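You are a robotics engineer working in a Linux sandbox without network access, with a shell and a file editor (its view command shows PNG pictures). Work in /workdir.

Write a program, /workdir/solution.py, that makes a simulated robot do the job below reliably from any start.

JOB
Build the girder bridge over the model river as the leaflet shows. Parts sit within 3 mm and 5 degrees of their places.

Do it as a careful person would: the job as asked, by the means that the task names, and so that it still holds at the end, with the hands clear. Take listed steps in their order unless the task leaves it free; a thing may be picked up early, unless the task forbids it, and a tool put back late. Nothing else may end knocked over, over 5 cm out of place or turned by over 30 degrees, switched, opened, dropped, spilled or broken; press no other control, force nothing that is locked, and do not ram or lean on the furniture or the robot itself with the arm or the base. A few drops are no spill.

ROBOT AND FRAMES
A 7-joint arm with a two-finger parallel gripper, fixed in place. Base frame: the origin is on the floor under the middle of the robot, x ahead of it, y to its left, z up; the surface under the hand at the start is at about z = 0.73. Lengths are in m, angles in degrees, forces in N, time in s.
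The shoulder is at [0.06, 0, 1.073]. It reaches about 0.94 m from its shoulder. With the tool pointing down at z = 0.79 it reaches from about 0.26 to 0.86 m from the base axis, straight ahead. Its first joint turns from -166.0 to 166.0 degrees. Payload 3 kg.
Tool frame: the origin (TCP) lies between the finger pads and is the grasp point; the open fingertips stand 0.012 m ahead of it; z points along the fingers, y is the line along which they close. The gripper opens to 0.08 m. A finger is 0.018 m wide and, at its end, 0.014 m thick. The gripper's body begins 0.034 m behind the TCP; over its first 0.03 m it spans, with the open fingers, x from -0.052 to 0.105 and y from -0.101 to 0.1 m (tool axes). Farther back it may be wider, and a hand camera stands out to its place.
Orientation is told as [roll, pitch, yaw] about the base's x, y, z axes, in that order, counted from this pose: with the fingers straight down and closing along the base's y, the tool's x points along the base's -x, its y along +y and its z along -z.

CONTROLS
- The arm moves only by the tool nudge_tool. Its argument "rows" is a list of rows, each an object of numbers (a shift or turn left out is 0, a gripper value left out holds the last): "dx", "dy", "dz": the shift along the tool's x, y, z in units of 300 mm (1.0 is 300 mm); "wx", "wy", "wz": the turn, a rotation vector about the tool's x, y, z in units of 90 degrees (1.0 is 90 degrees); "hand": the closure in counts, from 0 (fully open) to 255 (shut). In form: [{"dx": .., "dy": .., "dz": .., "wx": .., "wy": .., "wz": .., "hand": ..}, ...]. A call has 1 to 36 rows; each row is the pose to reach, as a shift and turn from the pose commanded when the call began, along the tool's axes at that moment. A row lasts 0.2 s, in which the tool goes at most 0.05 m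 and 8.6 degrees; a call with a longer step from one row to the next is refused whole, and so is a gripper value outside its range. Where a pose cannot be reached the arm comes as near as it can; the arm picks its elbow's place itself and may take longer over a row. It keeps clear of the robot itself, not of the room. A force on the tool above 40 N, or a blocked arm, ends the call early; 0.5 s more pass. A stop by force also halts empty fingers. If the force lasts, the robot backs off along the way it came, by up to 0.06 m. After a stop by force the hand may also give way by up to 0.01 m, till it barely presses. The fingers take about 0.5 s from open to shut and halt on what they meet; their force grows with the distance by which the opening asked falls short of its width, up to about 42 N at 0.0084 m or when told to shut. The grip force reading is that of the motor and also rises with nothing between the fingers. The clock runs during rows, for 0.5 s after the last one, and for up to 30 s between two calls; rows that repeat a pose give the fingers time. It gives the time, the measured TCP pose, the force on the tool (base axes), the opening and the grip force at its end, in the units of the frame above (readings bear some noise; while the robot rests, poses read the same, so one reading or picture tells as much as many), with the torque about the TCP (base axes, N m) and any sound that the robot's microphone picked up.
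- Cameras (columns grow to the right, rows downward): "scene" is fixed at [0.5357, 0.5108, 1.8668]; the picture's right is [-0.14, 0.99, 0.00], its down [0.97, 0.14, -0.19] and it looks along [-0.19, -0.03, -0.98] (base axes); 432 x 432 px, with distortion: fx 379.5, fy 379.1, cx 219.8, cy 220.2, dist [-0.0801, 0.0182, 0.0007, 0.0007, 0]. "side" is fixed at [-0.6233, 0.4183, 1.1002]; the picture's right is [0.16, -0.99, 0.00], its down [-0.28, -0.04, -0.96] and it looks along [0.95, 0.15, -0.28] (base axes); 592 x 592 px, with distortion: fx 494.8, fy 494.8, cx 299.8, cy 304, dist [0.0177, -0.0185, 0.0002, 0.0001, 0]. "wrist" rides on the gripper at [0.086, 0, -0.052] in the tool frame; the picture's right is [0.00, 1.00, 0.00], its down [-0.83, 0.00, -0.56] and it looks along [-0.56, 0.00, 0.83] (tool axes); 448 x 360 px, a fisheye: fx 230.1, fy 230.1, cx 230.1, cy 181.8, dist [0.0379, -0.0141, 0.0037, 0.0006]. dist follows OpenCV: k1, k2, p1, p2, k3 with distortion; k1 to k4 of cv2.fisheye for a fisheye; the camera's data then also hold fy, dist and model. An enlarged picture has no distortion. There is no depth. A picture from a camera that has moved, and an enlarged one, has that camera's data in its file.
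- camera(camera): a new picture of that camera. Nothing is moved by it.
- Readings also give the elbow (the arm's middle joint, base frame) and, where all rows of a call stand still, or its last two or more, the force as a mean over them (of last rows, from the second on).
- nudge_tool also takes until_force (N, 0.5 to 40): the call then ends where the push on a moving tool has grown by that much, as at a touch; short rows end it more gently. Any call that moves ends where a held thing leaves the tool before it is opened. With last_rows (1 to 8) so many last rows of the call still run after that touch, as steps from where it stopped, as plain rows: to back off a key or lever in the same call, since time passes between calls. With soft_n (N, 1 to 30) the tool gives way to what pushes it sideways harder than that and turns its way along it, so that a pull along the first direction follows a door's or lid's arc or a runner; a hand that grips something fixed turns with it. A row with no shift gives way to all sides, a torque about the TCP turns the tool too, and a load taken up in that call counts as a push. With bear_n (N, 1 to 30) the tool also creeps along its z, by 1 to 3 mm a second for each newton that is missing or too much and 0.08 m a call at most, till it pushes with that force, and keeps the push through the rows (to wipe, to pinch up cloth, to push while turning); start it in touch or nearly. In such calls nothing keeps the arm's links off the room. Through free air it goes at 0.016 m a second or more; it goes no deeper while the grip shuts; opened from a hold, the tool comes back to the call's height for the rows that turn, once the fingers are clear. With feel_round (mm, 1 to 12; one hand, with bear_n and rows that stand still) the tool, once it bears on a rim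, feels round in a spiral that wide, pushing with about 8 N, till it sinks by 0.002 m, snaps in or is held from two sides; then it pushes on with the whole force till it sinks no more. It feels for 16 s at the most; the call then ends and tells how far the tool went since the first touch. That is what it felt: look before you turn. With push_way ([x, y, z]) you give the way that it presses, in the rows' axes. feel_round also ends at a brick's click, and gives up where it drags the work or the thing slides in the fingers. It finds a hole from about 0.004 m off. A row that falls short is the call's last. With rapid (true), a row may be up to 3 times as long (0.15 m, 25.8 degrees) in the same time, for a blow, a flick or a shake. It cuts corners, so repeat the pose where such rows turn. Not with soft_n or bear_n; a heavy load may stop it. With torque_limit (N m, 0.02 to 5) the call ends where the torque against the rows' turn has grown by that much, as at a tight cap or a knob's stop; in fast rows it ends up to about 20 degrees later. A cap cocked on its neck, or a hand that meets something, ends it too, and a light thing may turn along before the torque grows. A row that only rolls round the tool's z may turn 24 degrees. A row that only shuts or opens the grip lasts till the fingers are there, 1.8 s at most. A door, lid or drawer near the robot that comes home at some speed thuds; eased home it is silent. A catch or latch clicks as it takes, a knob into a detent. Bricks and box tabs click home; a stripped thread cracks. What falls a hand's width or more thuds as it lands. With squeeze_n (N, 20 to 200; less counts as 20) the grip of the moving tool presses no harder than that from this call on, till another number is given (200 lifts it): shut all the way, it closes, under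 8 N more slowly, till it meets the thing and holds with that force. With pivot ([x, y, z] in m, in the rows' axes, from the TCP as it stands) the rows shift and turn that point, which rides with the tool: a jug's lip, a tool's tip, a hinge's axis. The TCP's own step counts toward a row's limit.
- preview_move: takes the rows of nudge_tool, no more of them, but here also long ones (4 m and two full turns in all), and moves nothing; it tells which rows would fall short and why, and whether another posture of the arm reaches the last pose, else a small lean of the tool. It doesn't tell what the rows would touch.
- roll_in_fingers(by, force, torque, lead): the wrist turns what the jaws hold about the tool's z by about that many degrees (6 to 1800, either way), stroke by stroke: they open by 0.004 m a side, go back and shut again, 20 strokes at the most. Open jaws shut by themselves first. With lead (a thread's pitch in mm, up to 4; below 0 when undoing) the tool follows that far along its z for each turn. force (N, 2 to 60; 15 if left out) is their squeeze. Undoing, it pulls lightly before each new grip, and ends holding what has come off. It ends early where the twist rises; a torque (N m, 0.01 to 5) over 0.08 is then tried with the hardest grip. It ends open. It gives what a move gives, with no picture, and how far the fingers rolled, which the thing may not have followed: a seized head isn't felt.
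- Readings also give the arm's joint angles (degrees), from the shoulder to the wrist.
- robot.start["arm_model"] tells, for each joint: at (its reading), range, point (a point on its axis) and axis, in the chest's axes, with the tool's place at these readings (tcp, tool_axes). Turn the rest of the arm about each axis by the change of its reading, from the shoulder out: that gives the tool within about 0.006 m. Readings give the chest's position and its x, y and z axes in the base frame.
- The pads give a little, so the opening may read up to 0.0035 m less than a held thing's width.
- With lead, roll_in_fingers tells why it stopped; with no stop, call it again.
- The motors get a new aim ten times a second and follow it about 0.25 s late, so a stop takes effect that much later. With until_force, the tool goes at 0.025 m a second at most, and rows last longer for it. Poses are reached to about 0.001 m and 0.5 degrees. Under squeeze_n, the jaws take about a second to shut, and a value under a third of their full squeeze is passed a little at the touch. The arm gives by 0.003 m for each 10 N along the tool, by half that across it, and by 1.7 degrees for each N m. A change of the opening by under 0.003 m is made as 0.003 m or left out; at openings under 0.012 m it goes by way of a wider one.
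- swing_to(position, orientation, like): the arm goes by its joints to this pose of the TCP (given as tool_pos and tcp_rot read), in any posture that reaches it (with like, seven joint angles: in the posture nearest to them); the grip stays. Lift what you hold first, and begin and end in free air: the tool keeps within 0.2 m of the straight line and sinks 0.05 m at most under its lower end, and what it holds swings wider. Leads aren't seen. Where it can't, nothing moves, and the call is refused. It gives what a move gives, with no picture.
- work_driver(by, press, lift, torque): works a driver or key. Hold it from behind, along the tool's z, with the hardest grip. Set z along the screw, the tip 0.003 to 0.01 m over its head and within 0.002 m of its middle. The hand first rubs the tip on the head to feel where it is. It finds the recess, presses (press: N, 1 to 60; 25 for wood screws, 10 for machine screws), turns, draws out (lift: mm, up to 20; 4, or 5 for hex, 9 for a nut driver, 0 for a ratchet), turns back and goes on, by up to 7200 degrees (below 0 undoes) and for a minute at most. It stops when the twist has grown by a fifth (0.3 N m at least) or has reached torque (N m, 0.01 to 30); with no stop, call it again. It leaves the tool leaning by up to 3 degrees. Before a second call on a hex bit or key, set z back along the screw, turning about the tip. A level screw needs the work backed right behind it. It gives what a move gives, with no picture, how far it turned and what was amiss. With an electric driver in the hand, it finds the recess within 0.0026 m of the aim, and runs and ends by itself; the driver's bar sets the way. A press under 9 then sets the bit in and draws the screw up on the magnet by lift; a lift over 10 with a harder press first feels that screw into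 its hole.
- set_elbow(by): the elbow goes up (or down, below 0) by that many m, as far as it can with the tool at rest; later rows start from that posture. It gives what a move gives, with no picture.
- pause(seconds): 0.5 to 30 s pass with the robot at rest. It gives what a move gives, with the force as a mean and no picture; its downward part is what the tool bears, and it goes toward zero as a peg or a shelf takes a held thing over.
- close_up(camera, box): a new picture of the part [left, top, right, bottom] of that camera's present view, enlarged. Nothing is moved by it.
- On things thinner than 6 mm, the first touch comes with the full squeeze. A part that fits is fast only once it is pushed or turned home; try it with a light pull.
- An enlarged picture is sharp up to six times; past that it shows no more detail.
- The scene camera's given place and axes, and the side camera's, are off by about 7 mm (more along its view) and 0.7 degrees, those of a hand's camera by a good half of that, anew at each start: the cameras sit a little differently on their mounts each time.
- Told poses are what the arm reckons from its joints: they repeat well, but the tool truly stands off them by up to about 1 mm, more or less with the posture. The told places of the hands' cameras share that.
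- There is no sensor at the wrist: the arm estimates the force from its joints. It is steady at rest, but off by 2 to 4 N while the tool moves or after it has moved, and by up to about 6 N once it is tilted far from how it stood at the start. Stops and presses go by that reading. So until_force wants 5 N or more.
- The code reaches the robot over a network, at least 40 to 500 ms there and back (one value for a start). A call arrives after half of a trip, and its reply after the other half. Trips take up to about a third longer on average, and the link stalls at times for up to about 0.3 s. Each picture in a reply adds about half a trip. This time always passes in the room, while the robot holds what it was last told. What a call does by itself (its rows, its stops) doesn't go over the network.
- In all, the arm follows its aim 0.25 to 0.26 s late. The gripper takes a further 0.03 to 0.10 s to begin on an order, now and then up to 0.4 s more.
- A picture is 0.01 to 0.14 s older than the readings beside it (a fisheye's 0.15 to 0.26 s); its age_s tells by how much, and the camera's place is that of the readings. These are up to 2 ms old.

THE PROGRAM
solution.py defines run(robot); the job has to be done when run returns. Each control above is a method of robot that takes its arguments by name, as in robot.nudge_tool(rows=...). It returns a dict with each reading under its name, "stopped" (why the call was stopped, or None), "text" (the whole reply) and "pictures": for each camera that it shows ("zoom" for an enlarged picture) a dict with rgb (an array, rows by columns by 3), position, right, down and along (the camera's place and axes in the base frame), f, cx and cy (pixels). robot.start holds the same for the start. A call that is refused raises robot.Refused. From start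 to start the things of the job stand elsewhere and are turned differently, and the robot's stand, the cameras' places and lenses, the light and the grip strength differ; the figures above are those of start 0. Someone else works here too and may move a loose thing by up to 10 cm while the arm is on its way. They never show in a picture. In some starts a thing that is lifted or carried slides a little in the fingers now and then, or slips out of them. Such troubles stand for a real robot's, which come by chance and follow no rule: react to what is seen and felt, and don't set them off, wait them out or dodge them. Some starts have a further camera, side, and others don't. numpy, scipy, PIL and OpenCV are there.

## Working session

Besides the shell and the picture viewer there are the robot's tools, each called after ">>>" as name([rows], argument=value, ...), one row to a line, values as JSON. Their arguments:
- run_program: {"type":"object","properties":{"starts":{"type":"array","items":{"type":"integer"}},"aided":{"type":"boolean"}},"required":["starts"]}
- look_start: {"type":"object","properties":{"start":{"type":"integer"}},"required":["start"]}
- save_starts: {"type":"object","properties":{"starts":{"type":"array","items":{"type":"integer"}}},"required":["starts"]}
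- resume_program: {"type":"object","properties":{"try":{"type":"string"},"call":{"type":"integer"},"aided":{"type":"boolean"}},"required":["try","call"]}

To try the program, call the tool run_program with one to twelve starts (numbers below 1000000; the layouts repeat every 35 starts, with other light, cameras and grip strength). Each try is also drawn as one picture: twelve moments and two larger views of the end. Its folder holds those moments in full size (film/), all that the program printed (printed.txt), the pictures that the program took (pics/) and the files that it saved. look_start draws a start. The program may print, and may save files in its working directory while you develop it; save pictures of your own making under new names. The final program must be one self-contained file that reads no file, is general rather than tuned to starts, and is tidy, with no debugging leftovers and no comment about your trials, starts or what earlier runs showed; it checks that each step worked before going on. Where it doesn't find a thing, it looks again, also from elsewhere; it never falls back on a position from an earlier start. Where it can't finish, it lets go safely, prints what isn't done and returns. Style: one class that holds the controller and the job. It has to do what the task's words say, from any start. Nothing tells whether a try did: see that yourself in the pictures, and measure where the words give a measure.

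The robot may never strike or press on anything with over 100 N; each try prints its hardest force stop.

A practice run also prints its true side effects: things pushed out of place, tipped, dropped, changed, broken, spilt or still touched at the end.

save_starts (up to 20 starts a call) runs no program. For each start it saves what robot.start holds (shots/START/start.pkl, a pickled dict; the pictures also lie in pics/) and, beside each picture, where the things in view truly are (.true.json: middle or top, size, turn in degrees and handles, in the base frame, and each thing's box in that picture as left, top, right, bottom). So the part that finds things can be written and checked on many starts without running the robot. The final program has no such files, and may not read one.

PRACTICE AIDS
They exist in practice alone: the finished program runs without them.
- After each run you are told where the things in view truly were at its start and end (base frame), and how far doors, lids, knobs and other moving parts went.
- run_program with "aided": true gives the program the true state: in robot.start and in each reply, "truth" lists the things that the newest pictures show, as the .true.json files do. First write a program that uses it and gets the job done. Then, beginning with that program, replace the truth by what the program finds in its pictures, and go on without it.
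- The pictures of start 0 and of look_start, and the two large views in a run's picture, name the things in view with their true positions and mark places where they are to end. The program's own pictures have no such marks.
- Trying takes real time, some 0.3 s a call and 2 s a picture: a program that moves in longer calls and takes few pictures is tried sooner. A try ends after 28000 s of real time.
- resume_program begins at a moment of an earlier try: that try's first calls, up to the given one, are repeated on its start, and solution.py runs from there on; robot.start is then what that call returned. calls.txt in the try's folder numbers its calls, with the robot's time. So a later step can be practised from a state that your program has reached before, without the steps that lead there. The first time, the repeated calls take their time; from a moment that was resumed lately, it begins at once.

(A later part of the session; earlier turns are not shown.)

>>> run_program(starts=[1039,1028,1031,1034,1035,1006,1010,1013,1015,1024], aided=true)

```text
start 1039: the program ran to its end; ended at 595 s after 385 calls; force stops 0; side effects: none; picture: runs/039_start1039/film.png
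truly, at the start (base frame, m): river base middle [0.557, 0.38, 0.742], turned 50.0 degrees; stone pier middle [0.142, 0.654, 0.765], turned 152.0 degrees; pier cap middle [0.197, 0.737, 0.746], turned 15.0 degrees; plate girder middle [0.336, 0.749, 0.757], turned -45.0 degrees; cross beam middle [0.191, 0.522, 0.748], turned -88.0 degrees; cross beam middle [0.281, 0.524, 0.748], turned -47.0 degrees; bridge railing middle [0.306, 0.719, 0.758], turned -45.0 degrees; stone pier middle [0.752, 0.07, 0.765], turned -43.0 degrees; pier cap middle [0.685, 0.129, 0.746], turned 143.0 degrees; plate girder middle [0.825, 0.293, 0.757], turned -43.0 degrees; cross beam middle [0.655, 0.159, 0.748], turned -43.0 degrees; cross beam middle [0.617, 0.194, 0.748], turned -43.0 degrees; bridge railing middle [0.797, 0.263, 0.758], turned -43.0 degrees; track deck middle [0.753, 0.215, 0.747], turned -43.0 degrees
truly, at the end (base frame, m): river base middle [0.555, 0.381, 0.742], turned 50.0 degrees; stone pier middle [0.5, 0.316, 0.773], turned 50.0 degrees; pier cap middle [0.501, 0.316, 0.8], turned 50.0 degrees; plate girder middle [0.579, 0.362, 0.815], turned -130.0 degrees; cross beam middle [0.535, 0.357, 0.831], turned -130.0 degrees; cross beam middle [0.575, 0.406, 0.831], turned -130.0 degrees; bridge railing middle [0.59, 0.352, 0.85], turned -130.0 degrees; stone pier middle [0.609, 0.446, 0.773], turned 51.0 degrees; pier cap middle [0.609, 0.446, 0.8], turned -130.0 degrees; plate girder middle [0.532, 0.401, 0.815], turned -130.0 degrees; cross beam middle [0.494, 0.307, 0.831], turned 51.0 degrees; cross beam middle [0.617, 0.455, 0.831], turned 51.0 degrees; bridge railing middle [0.521, 0.409, 0.85], turned 50.0 degrees; track deck middle [0.555, 0.381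, 0.838], turned -130.0 degrees; bridge deck board middle [0.747, 0.208, 0.743], turned -43.0 degrees; bridge leaflet middle [0.779, 0.65, 0.863], turned -49.0 degrees
Trouble: the fingers met something beside the cap.
The bridge is built.

start 1028: the program ran to its end; ended at 575 s after 344 calls; force stops 0; side effects: none; picture: runs/039_start1028/film.png
truly, at the start (base frame, m): river base middle [0.53, 0.081, 0.742], turned -161.0 degrees; stone pier middle [0.443, 0.503, 0.764], turned 180.0 degrees; pier cap middle [0.46, 0.24, 0.746], turned 64.0 degrees; plate girder middle [0.675, 0.359, 0.757], turned -92.0 degrees; cross beam middle [0.494, 0.392, 0.748], turned 144.0 degrees; cross beam middle [0.574, 0.317, 0.748], turned -158.0 degrees; bridge railing middle [0.633, 0.361, 0.758], turned -92.0 degrees; stone pier middle [0.42, -0.384, 0.765], turned 151.0 degrees; pier cap middle [0.47, -0.294, 0.746], turned -97.0 degrees; plate girder middle [0.686, -0.293, 0.757], turned -97.0 degrees; cross beam middle [0.478, -0.232, 0.748], turned -97.0 degrees; cross beam middle [0.464, -0.144, 0.748], turned -13.0 degrees; bridge railing middle [0.645, -0.287, 0.758], turned -97.0 degrees; track deck middle [0.58, -0.279, 0.747], turned -97.0 degrees; bridge parts board middle [0.559, 0.364, 0.743], turned -92.0 degrees
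truly, at the end (base frame, m): river base middle [0.53, 0.081, 0.742], turned -161.0 degrees; stone pier middle [0.61, 0.108, 0.773], turned -161.0 degrees; pier cap middle [0.61, 0.108, 0.8], turned 19.0 degrees; plate girder middle [0.521, 0.11, 0.815], turned -161.0 degrees; cross beam middle [0.561, 0.091, 0.831], turned -161.0 degrees; cross beam middle [0.622, 0.111, 0.831], turned -161.0 degrees; bridge railing middle [0.517, 0.123, 0.85], turned -161.0 degrees; stone pier middle [0.45, 0.054, 0.773], turned -161.0 degrees; pier cap middle [0.45, 0.054, 0.8], turned 19.0 degrees; plate girder middle [0.54, 0.053, 0.815], turned -161.0 degrees; cross beam middle [0.501, 0.071, 0.831], turned 19.0 degrees; cross beam middle [0.44, 0.05, 0.831], turned 18.0 degrees; bridge railing middle [0.544, 0.038, 0.85], turned -161.0 degrees; track deck middle [0.53, 0.081, 0.838], turned -161.0 degrees; bridge parts board middle [0.559, 0.364, 0.743], turned -92.0 degrees; bridge leaflet middle [0.924, -0.053, 0.863], turned -86.0 degrees
The bridge is built.

start 1031: the program ran to its end; ended at 494 s after 358 calls; force stops 0; side effects: none; picture: runs/039_start1031/film.png
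truly, at the start (base frame, m): river base middle [0.513, 0.018, 0.742], turned 161.0 degrees; stone pier middle [0.388, 0.501, 0.765], turned -42.0 degrees; pier cap middle [0.516, 0.241, 0.738], turned 86.0 degrees; plate girder middle [0.611, 0.405, 0.757], turned -96.0 degrees; cross beam middle [0.395, 0.395, 0.748], turned -96.0 degrees; cross beam middle [0.501, 0.454, 0.748], turned -80.0 degrees; bridge railing middle [0.569, 0.41, 0.758], turned -96.0 degrees; stone pier middle [0.335, -0.365, 0.761], turned 18.0 degrees; pier cap middle [0.424, -0.313, 0.746], turned -90.0 degrees; plate girder middle [0.638, -0.286, 0.757], turned -90.0 degrees; cross beam middle [0.424, -0.25, 0.748], turned -90.0 degrees; cross beam middle [0.424, -0.198, 0.748], turned -90.0 degrees; bridge railing middle [0.596, -0.285, 0.758], turned -90.0 degrees; track deck middle [0.531, -0.285, 0.747], turned -90.0 degrees
truly, at the end (base frame, m): river base middle [0.513, 0.018, 0.742], turned 161.0 degrees; stone pier middle [0.432, 0.046, 0.773], turned -19.0 degrees; pier cap middle [0.593, -0.008, 0.8], turned -19.0 degrees; plate girder middle [0.504, -0.01, 0.815], turned 161.0 degrees; cross beam middle [0.544, 0.009, 0.831], turned 161.0 degrees; cross beam middle [0.484, 0.029, 0.831], turned 161.0 degrees; bridge railing middle [0.528, 0.062, 0.85], turned 161.0 degrees; stone pier middle [0.593, -0.009, 0.773], turned 161.0 degrees; pier cap middle [0.432, 0.046, 0.8], turned -19.0 degrees; plate girder middle [0.523, 0.047, 0.815], turned -19.0 degrees; cross beam middle [0.423, 0.049, 0.831], turned -19.0 degrees; cross beam middle [0.604, -0.012, 0.831], turned -19.0 degrees; bridge railing middle [0.499, -0.024, 0.85], turned -19.0 degrees; track deck middle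 [0.513, 0.019, 0.838], turned -19.0 degrees; bridge leaflet middle [0.842, -0.027, 0.863], turned -92.0 degrees; bridge deck board middle [0.523, -0.285, 0.743], turned -91.0 degrees
The bridge is built.

start 1034: the program ran to its end; ended at 526 s after 366 calls; force stops 0; side effects: none; picture: runs/039_start1034/film.png
truly, at the start (base frame, m): river base middle [0.374, 0.389, 0.742], turned -149.0 degrees; stone pier middle [0.178, 0.469, 0.765], turned -121.0 degrees; pier cap middle [0.063, 0.564, 0.746], turned 50.0 degrees; plate girder middle [0.253, 0.694, 0.757], turned -31.0 degrees; cross beam middle [0.187, 0.579, 0.748], turned 44.0 degrees; cross beam middle [0.063, 0.717, 0.74], turned -52.0 degrees; bridge railing middle [0.231, 0.658, 0.758], turned -31.0 degrees; stone pier middle [0.582, -0.022, 0.762], turned -56.0 degrees; pier cap middle [0.652, 0.04, 0.746], turned -30.0 degrees; plate girder middle [0.734, 0.24, 0.757], turned -30.0 degrees; cross beam middle [0.598, 0.071, 0.748], turned -30.0 degrees; cross beam middle [0.553, 0.097, 0.748], turned -30.0 degrees; bridge railing middle [0.713, 0.204, 0.758], turned -30.0 degrees; track deck middle [0.715, 0.139, 0.744], turned 145.0 degrees; bridge parts board middle [0.193, 0.595, 0.743], turned -31.0 degrees
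truly, at the end (base frame, m): river base middle [0.374, 0.389, 0.742], turned -149.0 degrees; stone pier middle [0.446, 0.434, 0.773], turned -149.0 degrees; pier cap middle [0.446, 0.434, 0.8], turned 32.0 degrees; plate girder middle [0.358, 0.415, 0.815], turned -148.0 degrees; cross beam middle [0.456, 0.44, 0.831], turned 32.0 degrees; cross beam middle [0.347, 0.373, 0.831], turned -148.0 degrees; bridge railing middle [0.351, 0.427, 0.85], turned -148.0 degrees; stone pier middle [0.302, 0.345, 0.773], turned 32.0 degrees; pier cap middle [0.302, 0.345, 0.8], turned 32.0 degrees; plate girder middle [0.39, 0.364, 0.815], turned 32.0 degrees; cross beam middle [0.402, 0.406, 0.831], turned 33.0 degrees; cross beam middle [0.293, 0.338, 0.831], turned 32.0 degrees; bridge railing middle [0.398, 0.351, 0.85], turned 32.0 degrees; track deck middle [0.373, 0.389, 0.838], turned -148.0 degrees; bridge leaflet middle [0.688, 0.617, 0.863], turned -38.0 degrees; bridge parts board middle [0.193, 0.595, 0.743], turned -31.0 degrees
The bridge is built.

start 1035: the program ran to its end; ended at 532 s after 370 calls; force stops 0; side effects: none; picture: runs/039_start1035/film.png
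truly, at the start (base frame, m): river base middle [0.221, 0.482, 0.742], turned 137.0 degrees; stone pier middle [-0.031, 0.768, 0.765], turned -142.0 degrees; pier cap middle [-0.116, 0.663, 0.746], turned -20.0 degrees; plate girder middle [0.088, 0.817, 0.757], turned -40.0 degrees; cross beam middle [0.051, 0.698, 0.748], turned 37.0 degrees; cross beam middle [-0.024, 0.627, 0.748], turned -96.0 degrees; bridge railing middle [0.062, 0.784, 0.758], turned -40.0 degrees; stone pier middle [0.439, 0.046, 0.762], turned 136.0 degrees; pier cap middle [0.396, 0.125, 0.746], turned -53.0 degrees; plate girder middle [0.535, 0.352, 0.757], turned -39.0 degrees; cross beam middle [0.375, 0.206, 0.748], turned -39.0 degrees; cross beam middle [0.305, 0.26, 0.748], turned -152.0 degrees; bridge railing middle [0.509, 0.319, 0.758], turned -39.0 degrees; track deck middle [0.468, 0.269, 0.747], turned -39.0 degrees; bridge deck board middle [0.462, 0.261, 0.743], turned -39.0 degrees
truly, at the end (base frame, m): river base middle [0.221, 0.479, 0.742], turned 137.0 degrees; stone pier middle [0.159, 0.537, 0.773], turned 137.0 degrees; pier cap middle [0.159, 0.538, 0.8], turned -43.0 degrees; plate girder middle [0.242, 0.502, 0.815], turned -43.0 degrees; cross beam middle [0.151, 0.545, 0.831], turned -43.0 degrees; cross beam middle [0.198, 0.502, 0.831], turned -43.0 degrees; bridge railing middle [0.252, 0.512, 0.85], turned -43.0 degrees; stone pier middle [0.283, 0.421, 0.773], turned 137.0 degrees; pier cap middle [0.284, 0.421, 0.8], turned -43.0 degrees; plate girder middle [0.2, 0.458, 0.815], turned -43.0 degrees; cross beam middle [0.244, 0.458, 0.831], turned -44.0 degrees; cross beam middle [0.29, 0.414, 0.831], turned 137.0 degrees; bridge railing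 middle [0.19, 0.447, 0.85], turned -43.0 degrees; track deck middle [0.221, 0.479, 0.838], turned -43.0 degrees; bridge parts board middle [0.014, 0.728, 0.743], turned -40.0 degrees; bridge leaflet middle [0.584, 0.632, 0.863], turned -35.0 degrees
The bridge is built.

start 1006: the program ran to its end; ended at 921 s after 509 calls; force stops 0; side effects: none; picture: runs/039_start1006/film.png
truly, at the start (base frame, m): river base middle [0.646, 0.052, 0.742], turned -18.0 degrees; stone pier middle [0.519, 0.416, 0.765], turned 142.0 degrees; pier cap middle [0.69, 0.347, 0.746], turned -176.0 degrees; plate girder middle [0.782, 0.339, 0.757], turned -90.0 degrees; cross beam middle [0.593, 0.312, 0.748], turned 63.0 degrees; cross beam middle [0.542, 0.243, 0.748], turned -69.0 degrees; bridge railing middle [0.74, 0.339, 0.758], turned -90.0 degrees; stone pier middle [0.546, -0.342, 0.765], turned 121.0 degrees; pier cap middle [0.549, -0.26, 0.746], turned -100.0 degrees; plate girder middle [0.764, -0.269, 0.757], turned -100.0 degrees; cross beam middle [0.523, -0.177, 0.748], turned 77.0 degrees; cross beam middle [0.515, -0.213, 0.748], turned 82.0 degrees; bridge railing middle [0.723, -0.261, 0.758], turned -100.0 degrees; track deck middle [0.659, -0.25, 0.747], turned -100.0 degrees; bridge deck board middle [0.65, -0.248, 0.743], turned -100.0 degrees
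truly, at the end (base frame, m): river base middle [0.646, 0.052, 0.742], turned -18.0 degrees; stone pier middle [0.565, 0.078, 0.773], turned 162.0 degrees; pier cap middle [0.566, 0.078, 0.8], turned 162.0 degrees; plate girder middle [0.656, 0.08, 0.815], turned 162.0 degrees; cross beam middle [0.616, 0.062, 0.831], turned -17.0 degrees; cross beam middle [0.555, 0.082, 0.831], turned -17.0 degrees; bridge railing middle [0.659, 0.095, 0.85], turned -18.0 degrees; stone pier middle [0.727, 0.026, 0.773], turned 162.0 degrees; pier cap middle [0.726, 0.026, 0.8], turned -18.0 degrees; plate girder middle [0.638, 0.023, 0.815], turned 162.0 degrees; cross beam middle [0.738, 0.023, 0.831], turned 163.0 degrees; cross beam middle [0.677, 0.042, 0.831], turned 162.0 degrees; bridge railing middle [0.633, 0.009, 0.85], turned 162.0 degrees; track deck middle [0.647, 0.053, 0.841], turned -19.0 degrees; bridge parts board middle [0.666, 0.34, 0.743], turned -90.0 degrees; bridge deck board middle [0.65, -0.249, 0.743], turned -100.0 degrees
Trouble: the cap has slipped from the fingers.
Trouble: there is no way to grip the track.
Trouble: there is no way to grip the track.
Trouble: there is no way to grip the track.
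Trouble: there is no way to grip the track.
Trouble: there is no way to grip the track.
Trouble: there is no way to grip the track.
n] > 5: raise KeyError('dev abort: too many troubles on one step')
                     ^^^^^^^^^^^^^^^^^^^^^^^^^^^^^^^^^^^^^^^^^^^^^^^^^^^^^^^^^^
KeyError: 'dev abort: too many troubles on one step'

start 1010: the program ran to its end; ended at 530 s after 337 calls; force stops 0; side effects: none; picture: runs/039_start1010/film.png
truly, at the start (base frame, m): river base middle [0.319, 0.424, 0.742], turned 51.0 degrees; stone pier middle [0.018, 0.698, 0.765], turned -51.0 degrees; pier cap middle [-0.004, 0.58, 0.746], turned -160.0 degrees; plate girder middle [0.21, 0.697, 0.757], turned -51.0 degrees; cross beam middle [0.191, 0.582, 0.748], turned -123.0 degrees; cross beam middle [0.086, 0.474, 0.748], turned 72.0 degrees; bridge railing middle [0.177, 0.671, 0.758], turned -51.0 degrees; stone pier middle [0.554, 0.077, 0.765], turned -146.0 degrees; pier cap middle [0.444, 0.062, 0.746], turned -144.0 degrees; plate girder middle [0.578, 0.292, 0.757], turned -43.0 degrees; cross beam middle [0.406, 0.16, 0.748], turned -43.0 degrees; cross beam middle [0.338, 0.17, 0.748], turned -47.0 degrees; bridge railing middle [0.549, 0.262, 0.758], turned -43.0 degrees; track deck middle [0.504, 0.214, 0.747], turned -43.0 degrees; bridge deck board middle [0.498, 0.208, 0.743], turned -43.0 degrees
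truly, at the end (base frame, m): river base middle [0.319, 0.424, 0.742], turned 51.0 degrees; stone pier middle [0.265, 0.359, 0.773], turned -129.0 degrees; pier cap middle [0.373, 0.49, 0.8], turned -130.0 degrees; plate girder middle [0.296, 0.444, 0.815], turned -130.0 degrees; cross beam middle [0.381, 0.498, 0.831], turned -130.0 degrees; cross beam middle [0.299, 0.4, 0.831], turned 50.0 degrees; bridge railing middle [0.285, 0.453, 0.85], turned -130.0 degrees; stone pier middle [0.372, 0.49, 0.773], turned -129.0 degrees; pier cap middle [0.265, 0.359, 0.8], turned -130.0 degrees; plate girder middle [0.343, 0.406, 0.815], turned -130.0 degrees; cross beam middle [0.34, 0.45, 0.831], turned 51.0 degrees; cross beam middle [0.258, 0.351, 0.831], turned 50.0 degrees; bridge railing middle [0.355, 0.395, 0.85], turned -130.0 degrees; track deck middle [0.319, 0.424, 0.838], turned -130.0 degrees; bridge leaflet middle [0.607, 0.573, 0.863], turned -49.0 degrees; bridge parts board middle [0.12, 0.624, 0.743], turned -51.0 degrees
The bridge is built.

start 1013: the program ran to its end; ended at 532 s after 349 calls; force stops 0; side effects: none; picture: runs/039_start1013/film.png
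truly, at the start (base frame, m): river base middle [0.317, 0.364, 0.742], turned -150.0 degrees; stone pier middle [0.131, 0.638, 0.765], turned -147.0 degrees; pier cap middle [0.022, 0.501, 0.746], turned -39.0 degrees; plate girder middle [0.232, 0.661, 0.757], turned -54.0 degrees; cross beam middle [0.125, 0.575, 0.748], turned 35.0 degrees; cross beam middle [0.031, 0.662, 0.748], turned -59.0 degrees; bridge railing middle [0.198, 0.637, 0.758], turned -54.0 degrees; stone pier middle [0.561, -0.037, 0.765], turned 157.0 degrees; pier cap middle [0.54, 0.061, 0.746], turned -51.0 degrees; plate girder middle [0.687, 0.219, 0.757], turned -51.0 degrees; cross beam middle [0.5, 0.11, 0.748], turned -51.0 degrees; cross beam middle [0.438, 0.125, 0.748], turned 138.0 degrees; bridge railing middle [0.655, 0.193, 0.758], turned -51.0 degrees; track deck middle [0.605, 0.151, 0.747], turned -51.0 degrees; bridge parts board middle [0.138, 0.593, 0.743], turned -54.0 degrees
truly, at the end (base frame, m): river base middle [0.317, 0.364, 0.742], turned -150.0 degrees; stone pier middle [0.244, 0.322, 0.773], turned -150.0 degrees; pier cap middle [0.244, 0.322, 0.8], turned -150.0 degrees; plate girder middle [0.333, 0.338, 0.815], turned -150.0 degrees; cross beam middle [0.401, 0.413, 0.831], turned 30.0 degrees; cross beam middle [0.345, 0.381, 0.831], turned -150.0 degrees; bridge railing middle [0.295, 0.403, 0.85], turned -149.0 degrees; stone pier middle [0.391, 0.407, 0.773], turned -149.0 degrees; pier cap middle [0.391, 0.407, 0.8], turned 30.0 degrees; plate girder middle [0.303, 0.39, 0.815], turned 30.0 degrees; cross beam middle [0.29, 0.348, 0.831], turned 30.0 degrees; cross beam middle [0.235, 0.316, 0.831], turned -149.0 degrees; bridge railing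 middle [0.341, 0.326, 0.85], turned -150.0 degrees; track deck middle [0.319, 0.365, 0.838], turned 30.0 degrees; bridge parts board middle [0.138, 0.593, 0.743], turned -54.0 degrees; bridge leaflet middle [0.707, 0.536, 0.863], turned -32.0 degrees
The bridge is built.

start 1015: the program ran to its end; ended at 529 s after 369 calls; force stops 0; side effects: none; picture: runs/039_start1015/film.png
truly, at the start (base frame, m): river base middle [0.358, 0.445, 0.742], turned 37.0 degrees; stone pier middle [0.019, 0.767, 0.765], turned -54.0 degrees; pier cap middle [0.136, 0.681, 0.746], turned -162.0 degrees; plate girder middle [0.126, 0.832, 0.757], turned -40.0 degrees; cross beam middle [-0.055, 0.657, 0.748], turned -64.0 degrees; cross beam middle [0.06, 0.56, 0.748], turned -31.0 degrees; bridge railing middle [0.099, 0.8, 0.758], turned -40.0 degrees; stone pier middle [0.594, 0.088, 0.746], turned 146.0 degrees; pier cap middle [0.487, 0.171, 0.746], turned -44.0 degrees; plate girder middle [0.615, 0.345, 0.757], turned -44.0 degrees; cross beam middle [0.442, 0.215, 0.748], turned -44.0 degrees; cross beam middle [0.365, 0.215, 0.748], turned -60.0 degrees; bridge railing middle [0.586, 0.315, 0.758], turned -44.0 degrees; track deck middle [0.54, 0.268, 0.747], turned -44.0 degrees; bridge deck board middle [0.534, 0.262, 0.743], turned -44.0 degrees
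truly, at the end (base frame, m): river base middle [0.358, 0.445, 0.742], turned 37.0 degrees; stone pier middle [0.29, 0.394, 0.773], turned -143.0 degrees; pier cap middle [0.427, 0.494, 0.8], turned -144.0 degrees; plate girder middle [0.341, 0.468, 0.815], turned -144.0 degrees; cross beam middle [0.385, 0.463, 0.831], turned -144.0 degrees; cross beam middle [0.333, 0.425, 0.831], turned -144.0 degrees; bridge railing middle [0.332, 0.479, 0.85], turned -144.0 degrees; stone pier middle [0.426, 0.495, 0.773], turned 37.0 degrees; pier cap middle [0.29, 0.394, 0.8], turned 37.0 degrees; plate girder middle [0.376, 0.42, 0.815], turned -144.0 degrees; cross beam middle [0.436, 0.5, 0.831], turned 36.0 degrees; cross beam middle [0.282, 0.387, 0.831], turned 36.0 degrees; bridge railing middle [0.385, 0.408, 0.85], turned -144.0 degrees; track deck middle [0.358, 0.443, 0.838], turned -144.0 degrees; bridge leaflet middle [0.643, 0.626, 0.863], turned -33.0 degrees; bridge deck board middle [0.534, 0.262, 0.743], turned -44.0 degrees
The bridge is built.

start 1024: the program ran to its end; ended at 540 s after 358 calls; force stops 0; side effects: none; picture: runs/039_start1024/film.png
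truly, at the start (base frame, m): river base middle [0.482, 0.413, 0.742], turned 57.0 degrees; stone pier middle [0.158, 0.603, 0.765], turned -161.0 degrees; pier cap middle [0.181, 0.76, 0.746], turned -126.0 degrees; plate girder middle [0.346, 0.748, 0.757], turned -42.0 degrees; cross beam middle [0.147, 0.719, 0.748], turned 41.0 degrees; cross beam middle [0.323, 0.603, 0.748], turned 123.0 degrees; bridge railing middle [0.318, 0.717, 0.758], turned -42.0 degrees; stone pier middle [0.708, 0.093, 0.765], turned -84.0 degrees; pier cap middle [0.651, 0.142, 0.746], turned -46.0 degrees; plate girder middle [0.785, 0.311, 0.757], turned -46.0 degrees; cross beam middle [0.607, 0.187, 0.748], turned -46.0 degrees; cross beam middle [0.525, 0.193, 0.748], turned 161.0 degrees; bridge railing middle [0.755, 0.282, 0.758], turned -46.0 degrees; track deck middle [0.708, 0.237, 0.747], turned -46.0 degrees
truly, at the end (base frame, m): river base middle [0.482, 0.413, 0.742], turned 57.0 degrees; stone pier middle [0.527, 0.485, 0.773], turned -123.0 degrees; pier cap middle [0.436, 0.342, 0.8], turned -122.0 degrees; plate girder middle [0.457, 0.43, 0.815], turned -122.0 degrees; cross beam middle [0.466, 0.387, 0.831], turned 58.0 degrees; cross beam middle [0.533, 0.495, 0.831], turned 57.0 degrees; bridge railing middle [0.444, 0.438, 0.85], turned -122.0 degrees; stone pier middle [0.436, 0.342, 0.773], turned 57.0 degrees; pier cap middle [0.528, 0.486, 0.8], turned 58.0 degrees; plate girder middle [0.507, 0.398, 0.815], turned -122.0 degrees; cross beam middle [0.499, 0.441, 0.831], turned 57.0 degrees; cross beam middle [0.431, 0.333, 0.831], turned -123.0 degrees; bridge railing middle [0.52, 0.389, 0.85], turned -122.0 degrees; track deck middle [0.482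, 0.414, 0.838], turned -122.0 degrees; bridge leaflet middle [0.803, 0.572, 0.863], turned -37.0 degrees; bridge deck board middle [0.702, 0.231, 0.743], turned -46.0 degrees
The bridge is built.
```

```bash
cd /workdir && python dev/err.py 039; n=$(grep -n "complete track" runs/039_start1006/log.txt | head -1 | cut -d: -f1); sed -n "$n,+125p" runs/039_start1006/log.txt | cut -c1-200
```

```text
039_start100 pie(0,0)(0,0) cap(1,0)(-1,0) gir(1,0)(1,0) bea(0,0)(0,0)(0,1)(1,0) rai(-1,0)(1,0) dec(1,1) max 1.4
039_start101 pie(1,1)(0,0) cap(0,0)(1,1) gir(1,0)(1,0) bea(1,-2)(1,0)(1,0)(1,1) rai(1,0)(0,-1) dec(0,0) max 1.7
039_start101 pie(-1,0)(-1,0) cap(-1,0)(-1,0) gir(-1,1)(-1,0) bea(-1,0)(-1,-1)(-1,0)(-1,1) rai(0,0)(-2,0) dec(-2,0) max 2.2
039_start101 pie(0,0)(-1,-1) cap(0,-2)(0,0) gir(0,-1)(-1,-1) bea(0,-2)(0,-1)(-1,-3)(0,-1) rai(0,-2)(-1,-1) dec(-1,-2) max 3.1
039_start102 pie(0,1)(0,0) cap(0,0)(1,1) gir(1,0)(1,1) bea(1,-1)(1,2)(1,1)(1,-1) rai(0,0)(1,0) dec(1,1) max 2.0
039_start102 pie(1,1)(-1,-1) cap(1,1)(-1,-1) gir(-1,0)(0,0) bea(-1,1)(-1,2)(-1,0)(-1,0) rai(-1,1)(1,0) dec(0,0) max 1.8
039_start103 pie(1,0)(1,-1) cap(1,-1)(1,0) gir(-1,-1)(0,-1) bea(0,-2)(-1,-1)(-1,0)(0,-1) rai(0,-1)(0,-1) dec(0,-1) max 1.7
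039_start103 pie(0,-1)(-1,1) cap(0,-1)(-1,1) gir(0,-1)(-1,0) bea(-1,-1)(-1,0)(-1,0)(0,2) rai(0,1)(-1,0) dec(1,-1) max 2.0
039_start103 pie(0,0)(0,0) cap(1,-1)(-1,-1) gir(0,-1)(1,0) bea(0,-1)(1,-1)(1,0)(1,0) rai(0,0)(1,0) dec(0,0) max 1.3
039_start103 pie(0,0)(0,0) cap(0,0)(0,0) gir(1,-1)(1,0) bea(1,0)(0,1)(0,-1)(1,0) rai(0,0)(0,-1) dec(0,0) max 1.1
[  595] == complete track 10
[  598]   plan 1.81 grasp [0 0 15.6][180 0 180] open 65.0 direct
[  601]   #288 nudge 15 [] t=416.1 [619.3 -266.3 830.1] [-28.8, 0.2, 109.6] e [-0.5 0.9 0.2 0.3 0 0] F [-2 -1 1] w 64.4 q [40 41 124 -3 8 -146] 
[  602]   #289 pic 80 creep [0 0 -0.1 0 -0.1 0]
[  604]   #290 nudge 10 [] t=418.9 [657.7 -253.1 816.9] [-0.2, 0.3, 79.4] e [0.3 1.1 0.7 -0.2 0.1 0.1] F [-1 -1 1] w 64.4 q [38 10 104 -10 38 -96] 
[  605]   #291 pic 81 creep [0 -0.3 0.2 0.1 0.1 -0.1]
[  606]   locate track 1.0 [1.1 -0.3 1 0.7 -0.3 -0.1] [659.3 -252.5 739.2][0.2 -0.3 79.5] m=0.67/0.29 n=1310
[  607]   #292 nudge 2 [] t=420.8 [659.8 -251.8 799.5] [-0.4, -0.2, 79.5] e [0 0.4 0.8 0.1 -0.1 0.1] F [-2 -1 1] w 64.4 q [40 10 103 -10 37 -96] 
[  609]   #293 nudge 5 ['until'] t=423.2 [659.1 -251.7 754.3] [-0.2, 0.2, 79.4] e [-0.3 0.3 1.2 0.2 0.1 0.1] F [0 0 0] w 64.4 q [46 8 102 -11 34 -95] 
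[  610]   #294 nudge 2 ['squee'] t=424.4 [659 -251.7 754.3] [-0.1, 0.2, 79.5] e [-0.3 0.4 1.2 0.1 0.1 0] F [-1 0 0] w 57.4 q [46 8 102 -11 34 -95] 
[  612]   #295 nudge 4 [] t=425.9 [658.6 -251.7 776.8] [-0.1, 0.2, 79.5] e [-0.2 0.8 0.7 0.1 0.1 0] F [-2 1 -1] w 57.4 q [43 9 103 -11 35 -95] 
[  616]   #296 nudge 16 [] t=429.8 [646.6 52 882.7] [0.1, 0.4, 161.0] e [-0.4 -0.3 0.3 0 0.2 0.4] F [0 -1 -1] w 57.4 q [26 32 118 -21 41 -142] 
[  617]   #297 pic 82 creep [-0.4 0.8 -0.3 -0.1 -0.2 0.1]
[  621]   hold [-0.9 0 -0.7 0.1 0.1 -0.1] m=0.64/0.14 n=1105
[  622]   base [0.2 0.4 0.2 0.1 0 0] m=0.69
[  626]   #298 nudge 3 ['until'] t=433.7 [647 51.5 859.3] [-0.4, 0.4, 161.5] e [-0.9 0 0.9 0.3 0.1 0.4] F [-1 0 -1] w 57.4 q [28 31 118 -23 38 -141] 
[  626]   #299 pic 83 creep [0.2 0.1 -0.1 0 0 0]
[  629]   hold [0 0 0 0 0 0] m=0.64/0.14 n=1106
[  630]   base [0 0.1 0.4 -0.1 0.1 -0.1] m=0.75
[  633]   #300 nudge 2 [] t=437.0 [648.3 51.5 858.9] [0.2, 0.3, 161.6] e [-0.2 0.1 0.2 0.1 0.1 0.1] F [0 -1 -2] w 57.4 q [29 30 118 -23 39 -141] 
[  636]   #301 nudge 2 ['until'] t=438.4 [647.7 51.7 847.3] [0.1, 0.3, 161.5] e [-0.1 0.1 -1.4 0 0 -0.1] F [-2 0 1] w 57.4 q [30 30 118 -24 38 -140] stopped in row 2: the force on the tool changed by 
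[  637]   #302 pic 84 creep [-0.3 0 0.2 0.1 0 0]
[  638]   hold [0 0 0 0 0 0] m=0.63/0.14 n=1105
[  639]   base [-0.2 -0.2 -0.3 -0.1 0 0] m=0.66
[  645]   #303 nudge 2 [] t=441.6 [647.6 51.9 848.8] [0.2, 0.3, 161.6] e [-0.2 -0.2 0.1 -0.1 0 -0.1] F [-3 0 -1] w 57.4 q [30 30 118 -24 38 -140] 
[  646]   #304 nudge 2 [] t=442.9 [647.6 51.9 848.8] [0.2, 0.3, 161.6] e [-0.2 -0.2 0.1 -0.1 0 -0.1] F [-3 0 -1] w 77.3 q [30 30 118 -24 38 -140] 
[  647]   #305 nudge 5 [] t=444.5 [647.4 52.2 904.1] [0.2, 0.3, 161.5] e [-0.1 -0.3 -0.2 -0.1 0 0] F [0 -1 0] w 77.3 q [24 33 118 -19 43 -144] 
[  648]   #306 pic 85 creep [0.1 0 0.3 0 0 0]
[  650]   #308 nudge 8 [] t=447.1 [660.2 89.2 924.5] [28.1, 0.4, 161.3] e [0.3 0.8 -0.3 0 0 0.3] F [-1 0 1] w 77.3 q [31 26 99 -37 75 -126] 
[  651]   #309 pic 86 creep [0.1 0 -0.1 0 0 0]
[  654]   base [0.1 -0.1 -0.4 0 -0.1 0.1] m=0.64
[  656]   misfit track 0.09 [0.1 0.1 0 -0.3 0 0.1] [646.8 51.4 830.4][-0.4 0 -18.4] m=0.70/0.31 n=1406
[  656] == complete railing 11
[  658]   plan 1.49 grasp [42 0 30][180 0 0] open 19.0 direct
[  661]   #312 nudge 18 [] t=454.9 [678.4 -298 843.1] [-27.9, -0.1, 79.8] e [0.3 0.9 0 0.1 -0.1 0.2] F [0 -1 1] w 18.6 q [38 19 114 -14 4 -100] 
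[  662]   #313 pic 87 creep [0.5 -0.7 0.2 -0.1 0.2 0]
[  663]   #314 nudge 8 [] t=457.3 [715.1 -305.1 823.6] [0.4, 0.3, 79.2] e [-0.2 1.3 1.2 -0.1 0 0.4] F [-1 0 1] w 18.6 q [50 14 82 -14 50 -97] 
[  664]   #315 pic 88 creep [0.3 -0.1 -0.3 0.1 0 0]
[  664]   locate railing 1.0 [-1.6 1 1.1 0.6 0.1 0.1] [723.9 -263.8 740.3][0.2 0 -100.4] m=0.62/0.17 n=932
[  665]   #316 nudge 2 [] t=459.0 [715.9 -303.9 815] [-0.3, 0.0, 79.7] e [-0.1 1.6 0.7 0.1 -0.1 0.3] F [-2 0 -1] w 18.6 q [50 14 82 -14 49 -97] 
[  667]   #317 nudge 5 ['until'] t=461.5 [716.2 -304.2 769.7] [-0.3, 0.0, 79.7] e [0.2 1.5 0.5 0.3 -0.2 0.2] F [-1 2 0] w 18.6 q [55 13 80 -15 46 -97] 
[  668]   #318 nudge 2 ['squee'] t=462.7 [716.1 -304.2 769.5] [-0.3, 0.0, 79.7] e [0.2 1.6 0.7 0.3 -0.2 0.2] F [0 1 0] w 3.4 q [55 13 80 -15 46 -97] 
[  670]   #319 nudge 4 [] t=464.1 [716.6 -304.8 791] [0.1, -0.1, 79.7] e [0.8 1 1.2 -0.1 -0.3 0.2] F [-1 0 0] w 3.4 q [53 13 81 -14 48 -97] 
[  678]   #320 nudge 19 [] t=468.6 [591.4 24.4 895.9] [-0.4, -0.4, -18.5] e [0.7 0 0.3 -0.1 -0.1 0.2] F [-1 0 1] w 3.4 q [13 4 131 -2 36 23] 
[  679]   #321 nudge 2 [] t=469.6 [593.7 22.1 897.4] [-0.3, 0.1, -18.5] e [0.2 0.1 0.3 0 0 0.2] F [-2 1 1] w 3.4 q [13 4 130 -2 37 22] 
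[  680]   #322 pic 89 creep [-0.8 -0.4 -0.1 0.2 0 0]
[  680]   #323 pic 90 creep [0 0 0 0 0 0]
[  682]   hold [2.5 0 4.3 0.5 -16.1 0.2] m=0.80/0.17 n=228
[  683]   base [0.6 -0.4 0 0.1 -0.1 -0.1] m=0.61
[  693]   #324 nudge 8 ['until'] t=474.2 [598.9 20.8 883.5] [1.2, 13.8, -18.2] e [-1 0.8 -5.2 -0.6 -2.2 0.1] F [-1 0 0] w 3.6 q [20 5 119 5 54 16] stopped in row 8: the force on the tool changed by as
[  694]   #325 pic 91 creep [-0.1 -0.3 0.3 0 0 0.1]
[  696]   #326 pic 92 creep [0 0 0.1 0 0 0]
[  697]   hold [0 -0.1 -0.3 -0.5 -3 0.9] m=0.94/0.21 n=220
[  698]   base [0 0 0 0 0 0] m=0.24
[  708]   #327 nudge 3 ['until'] t=477.0 [599.6 20.5 885.2] [0.9, 14.3, -18.0] e [-1.2 0.2 -7.5 -0.7 -4.8 0.7] F [-2 1 2] w 3.6 q [20 5 119 4 54 16] stopped in row 3: the force on the tool changed by 
[  709]   #328 pic 93 creep [-0.1 0.1 -0.2 0 0 0]
[  710]   #329 pic 94 creep [-0.1 -0.1 0 0 0 0]
[  711]   hold [-0.1 0 0.3 0 0 -0.3] m=0.93/0.21 n=219
[  711]   base [0 0 0 0 0 0] m=0.27
[  720]   #330 nudge 3 ['until'] t=479.7 [600.7 20.3 886.2] [0.7, 14.8, -18.0] e [-2.2 0.5 -8.6 -0.5 -4.3 0.4] F [-3 0 3] w 3.6 q [21 5 118 4 56 16] stopped in row 3: the force on the tool changed by 
[  721]   #331 pic 95 creep [0.2 0.4 -0.4 0 0.1 0]
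[  723]   #332 pic 96 creep [0 0 0 0 0 0]
[  724]   hold [0 0 0.2 0.1 0 0.1] m=0.93/0.21 n=220
[  726]   base [-0.1 -0.7 -0.6 0 0.1 0.1] m=0.39
[  736]   #333 nudge 2 [] t=482.5 [599.8 19.5 883.4] [0.9, 15.4, -17.4] e [-1.2 0.6 -8.4 -0.3 -3.7 0] F [-1 0 14] w 3.6 q [21 5 118 4 56 15] 
[  741]   #334 nudge 2 ['until'] t=483.6 [600.6 18.8 883] [0.8, 14.6, -17.5] e [0.8 0.8 -27.7 -0.6 -8.2 0.1] F [-2 1 3] w 3.6 q [21 5 118 4 55 15] stopped in row 2: the force on the tool changed by as
[  742]   #335 pic 97 creep [-0.1 -0.3 0.2 -0.1 0 -0.1]
[  743]   #336 pic 98 creep [-0.1 -0.1 0.1 0 0 0]
[  743]   hold [0.1 0 0.1 -0.1 0.1 0.2] m=0.94/0.21 n=220
[  744]   base [0.5 -0.4 -0.3 0 0 -0.1] m=0.44
[  753]   #337 nudge 3 [] t=486.4 [600.1 19.1 894] [0.8, 15.3, -17.4] e [0.3 0.1 1.1 0 0.7 -0.1] F [-2 -1 -1] w 3.6 q [20 5 117 4 57 15] 
[  758]   #338 nudge 2 ['until'] t=487.7 [599.5 19.2 889.2] [0.8, 16.6, -17.6] e [0.7 0.5 -10.6 -0.4 -1.7 0.2] F [-2 1 3] w 3.6 q [21 5 117 5 58 15] stopped in row 2: the force on the tool changed by 
[  759]   #339 pic 99 creep [0.2 0 0.1 0 -0.1 0]
[  761]   #340 pic 100 creep [-0.1 0 0 0 0 0]
[  761]   hold [0 0 0 -0.1 0 -0.1] m=0.94/0.21 n=220
[  762]   base [-0.3 0.2 0.4 0.1 0 0.1] m=0.41
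[  773]   #341 nudge 2 ['until'] t=490.5 [599.5 19 888.1] [0.6, 16.0, -17.6] e [-0.2 0 -10.3 -0.3 -3 0.3] F [-2 -1 2] w 3.6 q [21 5 117 4 57 15] stopped in row 2: the force on the tool changed by as m
[  774]   #342 pic 101 creep [-0.1 0.4 0.1 0 0.1 0]
[  775]   #343 pic 102 creep [0 0 0 0 0 0]
[  776]   hold [0 0 -0.1 -0.1 0 0] m=0.94/0.21 n=219
[  776]   base [0.2 -0.2 -0.4 0 0 0] m=0.42
[  786]   #344 nudge 2 ['until'] t=493.0 [600 19.3 887.2] [0.4, 15.6, -17.8] e [-0.7 1 -9.8 -0.2 -3.3 0.5] F [-2 1 1] w 3.6 q [21 5 117 4 57 16] stopped in row 2: the force on the tool changed by as m
[  787]   #345 pic 103 creep [0 -0.3 -0.2 -0.1 -0.1 0.1]
[  788]   #346 pic 104 creep [0 0 -0.1 0 0 0]
[  788]   hold [0.1 0 -0.3 0.3 0 0] m=0.93/0.21 n=220
[  789]   base [0.3 -0.4 0.2 0 0 -0.3] m=0.44
[  796]   #347 nudge 2 [] t=495.5 [599.7 19.1 884.3] [0.8, 15.5, -17.6] e [-0.6 0.7 -9.1 -0.2 -3.5 0.1] F [0 -2 13] w 3.6 q [21 5 118 4 56 15] 
[  800]   #348 nudge 3 ['until'] t=496.6 [600.8 18.7 883.4] [1.1, 14.6, -17.7] e [1.7 1.3 -28.7 -0.7 -7.9 0.3] F [0 0 4] w 3.6 q [21 5 118 5 55 15] stopped in row 2: the force on the tool changed by a
[  801]   #349 pic 105 creep [0.7 -0.3 0.5 0 0.2 -0.1]
[  802]   #350 pic 106 creep [-0.1 0 0.1 0 0 0]
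[  802]   hold [0 0 0.2 -0.2 0 0.1] m=0.94/0.21 n=220
[  803]   base [-0.5 0.7 -0.6 -0.1 0.1 0.8] m=0.42
[  829]   #351 nudge 3 ['bear_', 'feel_', 'push_'] t=505.0 [597.6 18.5 864.7] [2.5, 6.9, -17.0] e [-1.8 -1.5 18.8 -1.3 -7.7 -0.9] F [-2 1 1] w 3.6 q [19 5 126 4 41 14] stopped in row 3: it sank and be
[  829]   #352 pic 107 creep [-0.5 0.1 -0.8 0 -0.2 0]
[  830]   base [2 0.3 0.5 0 -0.1 -0.1] m=0.39
[  836]   #353 nudge 2 [] t=507.4 [598.1 18 864.6] [2.6, 7.4, -17.0] e [-0.6 -0.3 0 -0.1 0.5 0] F [-2 1 0] w 23.6 q [19 5 125 5 42 14] 
[  837]   #354 nudge 5 [] t=509.0 [603.2 14.2 919.5] [2.5, 6.9, -17.0] e [-1.1 -0.5 -0.2 -0.1 0.5 0] F [-2 0 0] w 23.6 q [14 5 124 4 49 14] 
[  838]   #355 pic 108 creep [0.2 0.3 0.5 0 0 0]
[  839]   #357 nudge 8 [] t=511.6 [617 51.2 941.7] [-25.7, 6.5, -17.1] e [-0.9 -0.2 -0.6 0.1 0.2 0.1] F [-1 0 0] w 23.6 q [20 2 109 -22 70 38] 
[  839]   #358 pic 109 creep [-0.5 -0.2 0.2 -0.1 0.1 -0.1]
[  841]   base [-0.9 0.3 0.6 -0.1 0 -0.4] m=0.52
[  842]   misfit railing 0.62 [-1.4 0 0.8 -0.2 -0.2 0] [632.6 7.8 832.1][-0.2 -0.2 -18.4] m=0.60/0.15 n=1007
[  842] == complete railing 12
[  843]   plan 1.49 grasp [42 0 30][180 0 0] open 19.0 direct
[  846]   #361 nudge 19 [] t=519.2 [701.5 296.3 843.4] [-27.8, -0.1, 89.2] e [0.6 -0.6 0.8 -0.1 0.2 0.1] F [-2 0 0] w 18.6 q [39 9 104 -56 19 -18] 
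[  846]   #362 pic 110 creep [1.1 0.9 -0.4 -0.2 -0.1 0]
[  848]   #363 nudge 8 [] t=521.7 [741.2 295.4 823.1] [0.1, -0.2, 89.5] e [0.5 -0.9 0.9 -0.1 -0.1 -0.1] F [-2 0 0] w 18.6 q [56 27 74 -27 56 -53] 
[  848]   #364 pic 111 creep [-0.2 0.4 0.1 0 0 0]
[  849]   locate railing 1.0 [-1.5 -0.1 1.6 -0.1 0 -0.1] [741.5 338.2 740.5][-0.3 0.1 -90.8] m=0.61/0.16 n=876
[  850]   #365 nudge 2 [] t=523.4 [741.4 296.6 815.2] [0.3, 0.2, 89.0] e [0.7 -1 0.3 -0.5 -0.1 0.1] F [-2 0 1] w 18.6 q [58 27 74 -28 56 -52] 
[  851]   #366 nudge 5 ['until'] t=525.8 [741.5 296.8 769.2] [-0.2, 0.4, 89.0] e [0.5 -0.8 0.6 -0.5 0.1 0.3] F [0 -1 2] w 18.6 q [62 25 72 -29 52 -52] 
[  852]   #367 nudge 2 ['squee'] t=527.0 [741.4 296.7 769.3] [-0.4, 0.0, 89.0] e [0.6 -0.7 0.5 -0.3 -0.3 0.3] F [0 -1 1] w 3.4 q [62 25 72 -29 52 -52] 
[  854]   #368 nudge 4 [] t=528.4 [741.2 296.6 791.3] [-0.4, 0.0, 89.0] e [0.9 -0.7 0.5 -0.3 -0.3 0.3] F [-1 0 -1] w 3.4 q [59 26 74 -28 53 -52] 
[  857]   #369 nudge 14 [] t=531.9 [703.1 80.7 898.2] [0.3, 0.0, 161.7] e [1 0.3 0.6 0 -0.3 0.2] F [-1 0 0] w 3.4 q [38 44 103 -34 53 -134] 
[  859]   #370 set_e 0 ['by'] t=533.5 [703 80.2 898.2] [0.2, 0.1, 161.7] e [0 0 0 0 0 0] F [-3 0 0] w 3.4 q [29 11 104 -8 47 -150] 
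[  860]   #371 pic 112 creep [-0.8 0 -0.3 0 -0.2 0]
[  861]   #372 pic 113 creep [0 0.1 0 0 0 0]
[  861]   hold [-0.2 0 0 0.9 0.3 0.1] m=0.50/0.12 n=332
[  862]   base [-1.9 -0.5 0.3 0 0 -0.1] m=0.54
[  865]   #373 nudge 3 ['until'] t=537.3 [701.4 79.8 875.1] [0.7, 0.0, 161.6] e [0 0.1 -0.1 0.1 0.1 0] F [-1 0 0] w 3.4 q [31 10 105 -8 45 -149] 
[  866]   #374 pic 114 creep [0.3 0.2 -0.2 0.1 0 -0.1]
[  866]   #375 pic 115 creep [0 -0.1 0 0 0 0]
[  867]   hold [-0.2 0 0.6 0 0.2 0] m=0.52/0.12 n=332
[  868]   base [0.2 1.1 0.4 0 0 0] m=0.51
[  870]   #376 nudge 1 ['until'] t=540.0 [701.3 81.4 876] [1.2, -0.1, 161.7] e [-0.5 0 -0.3 -0.2 0.3 -0.2] F [0 0 -1] w 3.4 q [32 10 104 -9 45 -149] 
[  871]   #377 pic 116 creep [0.3 -0.2 0.2 0 0 0.1]
```

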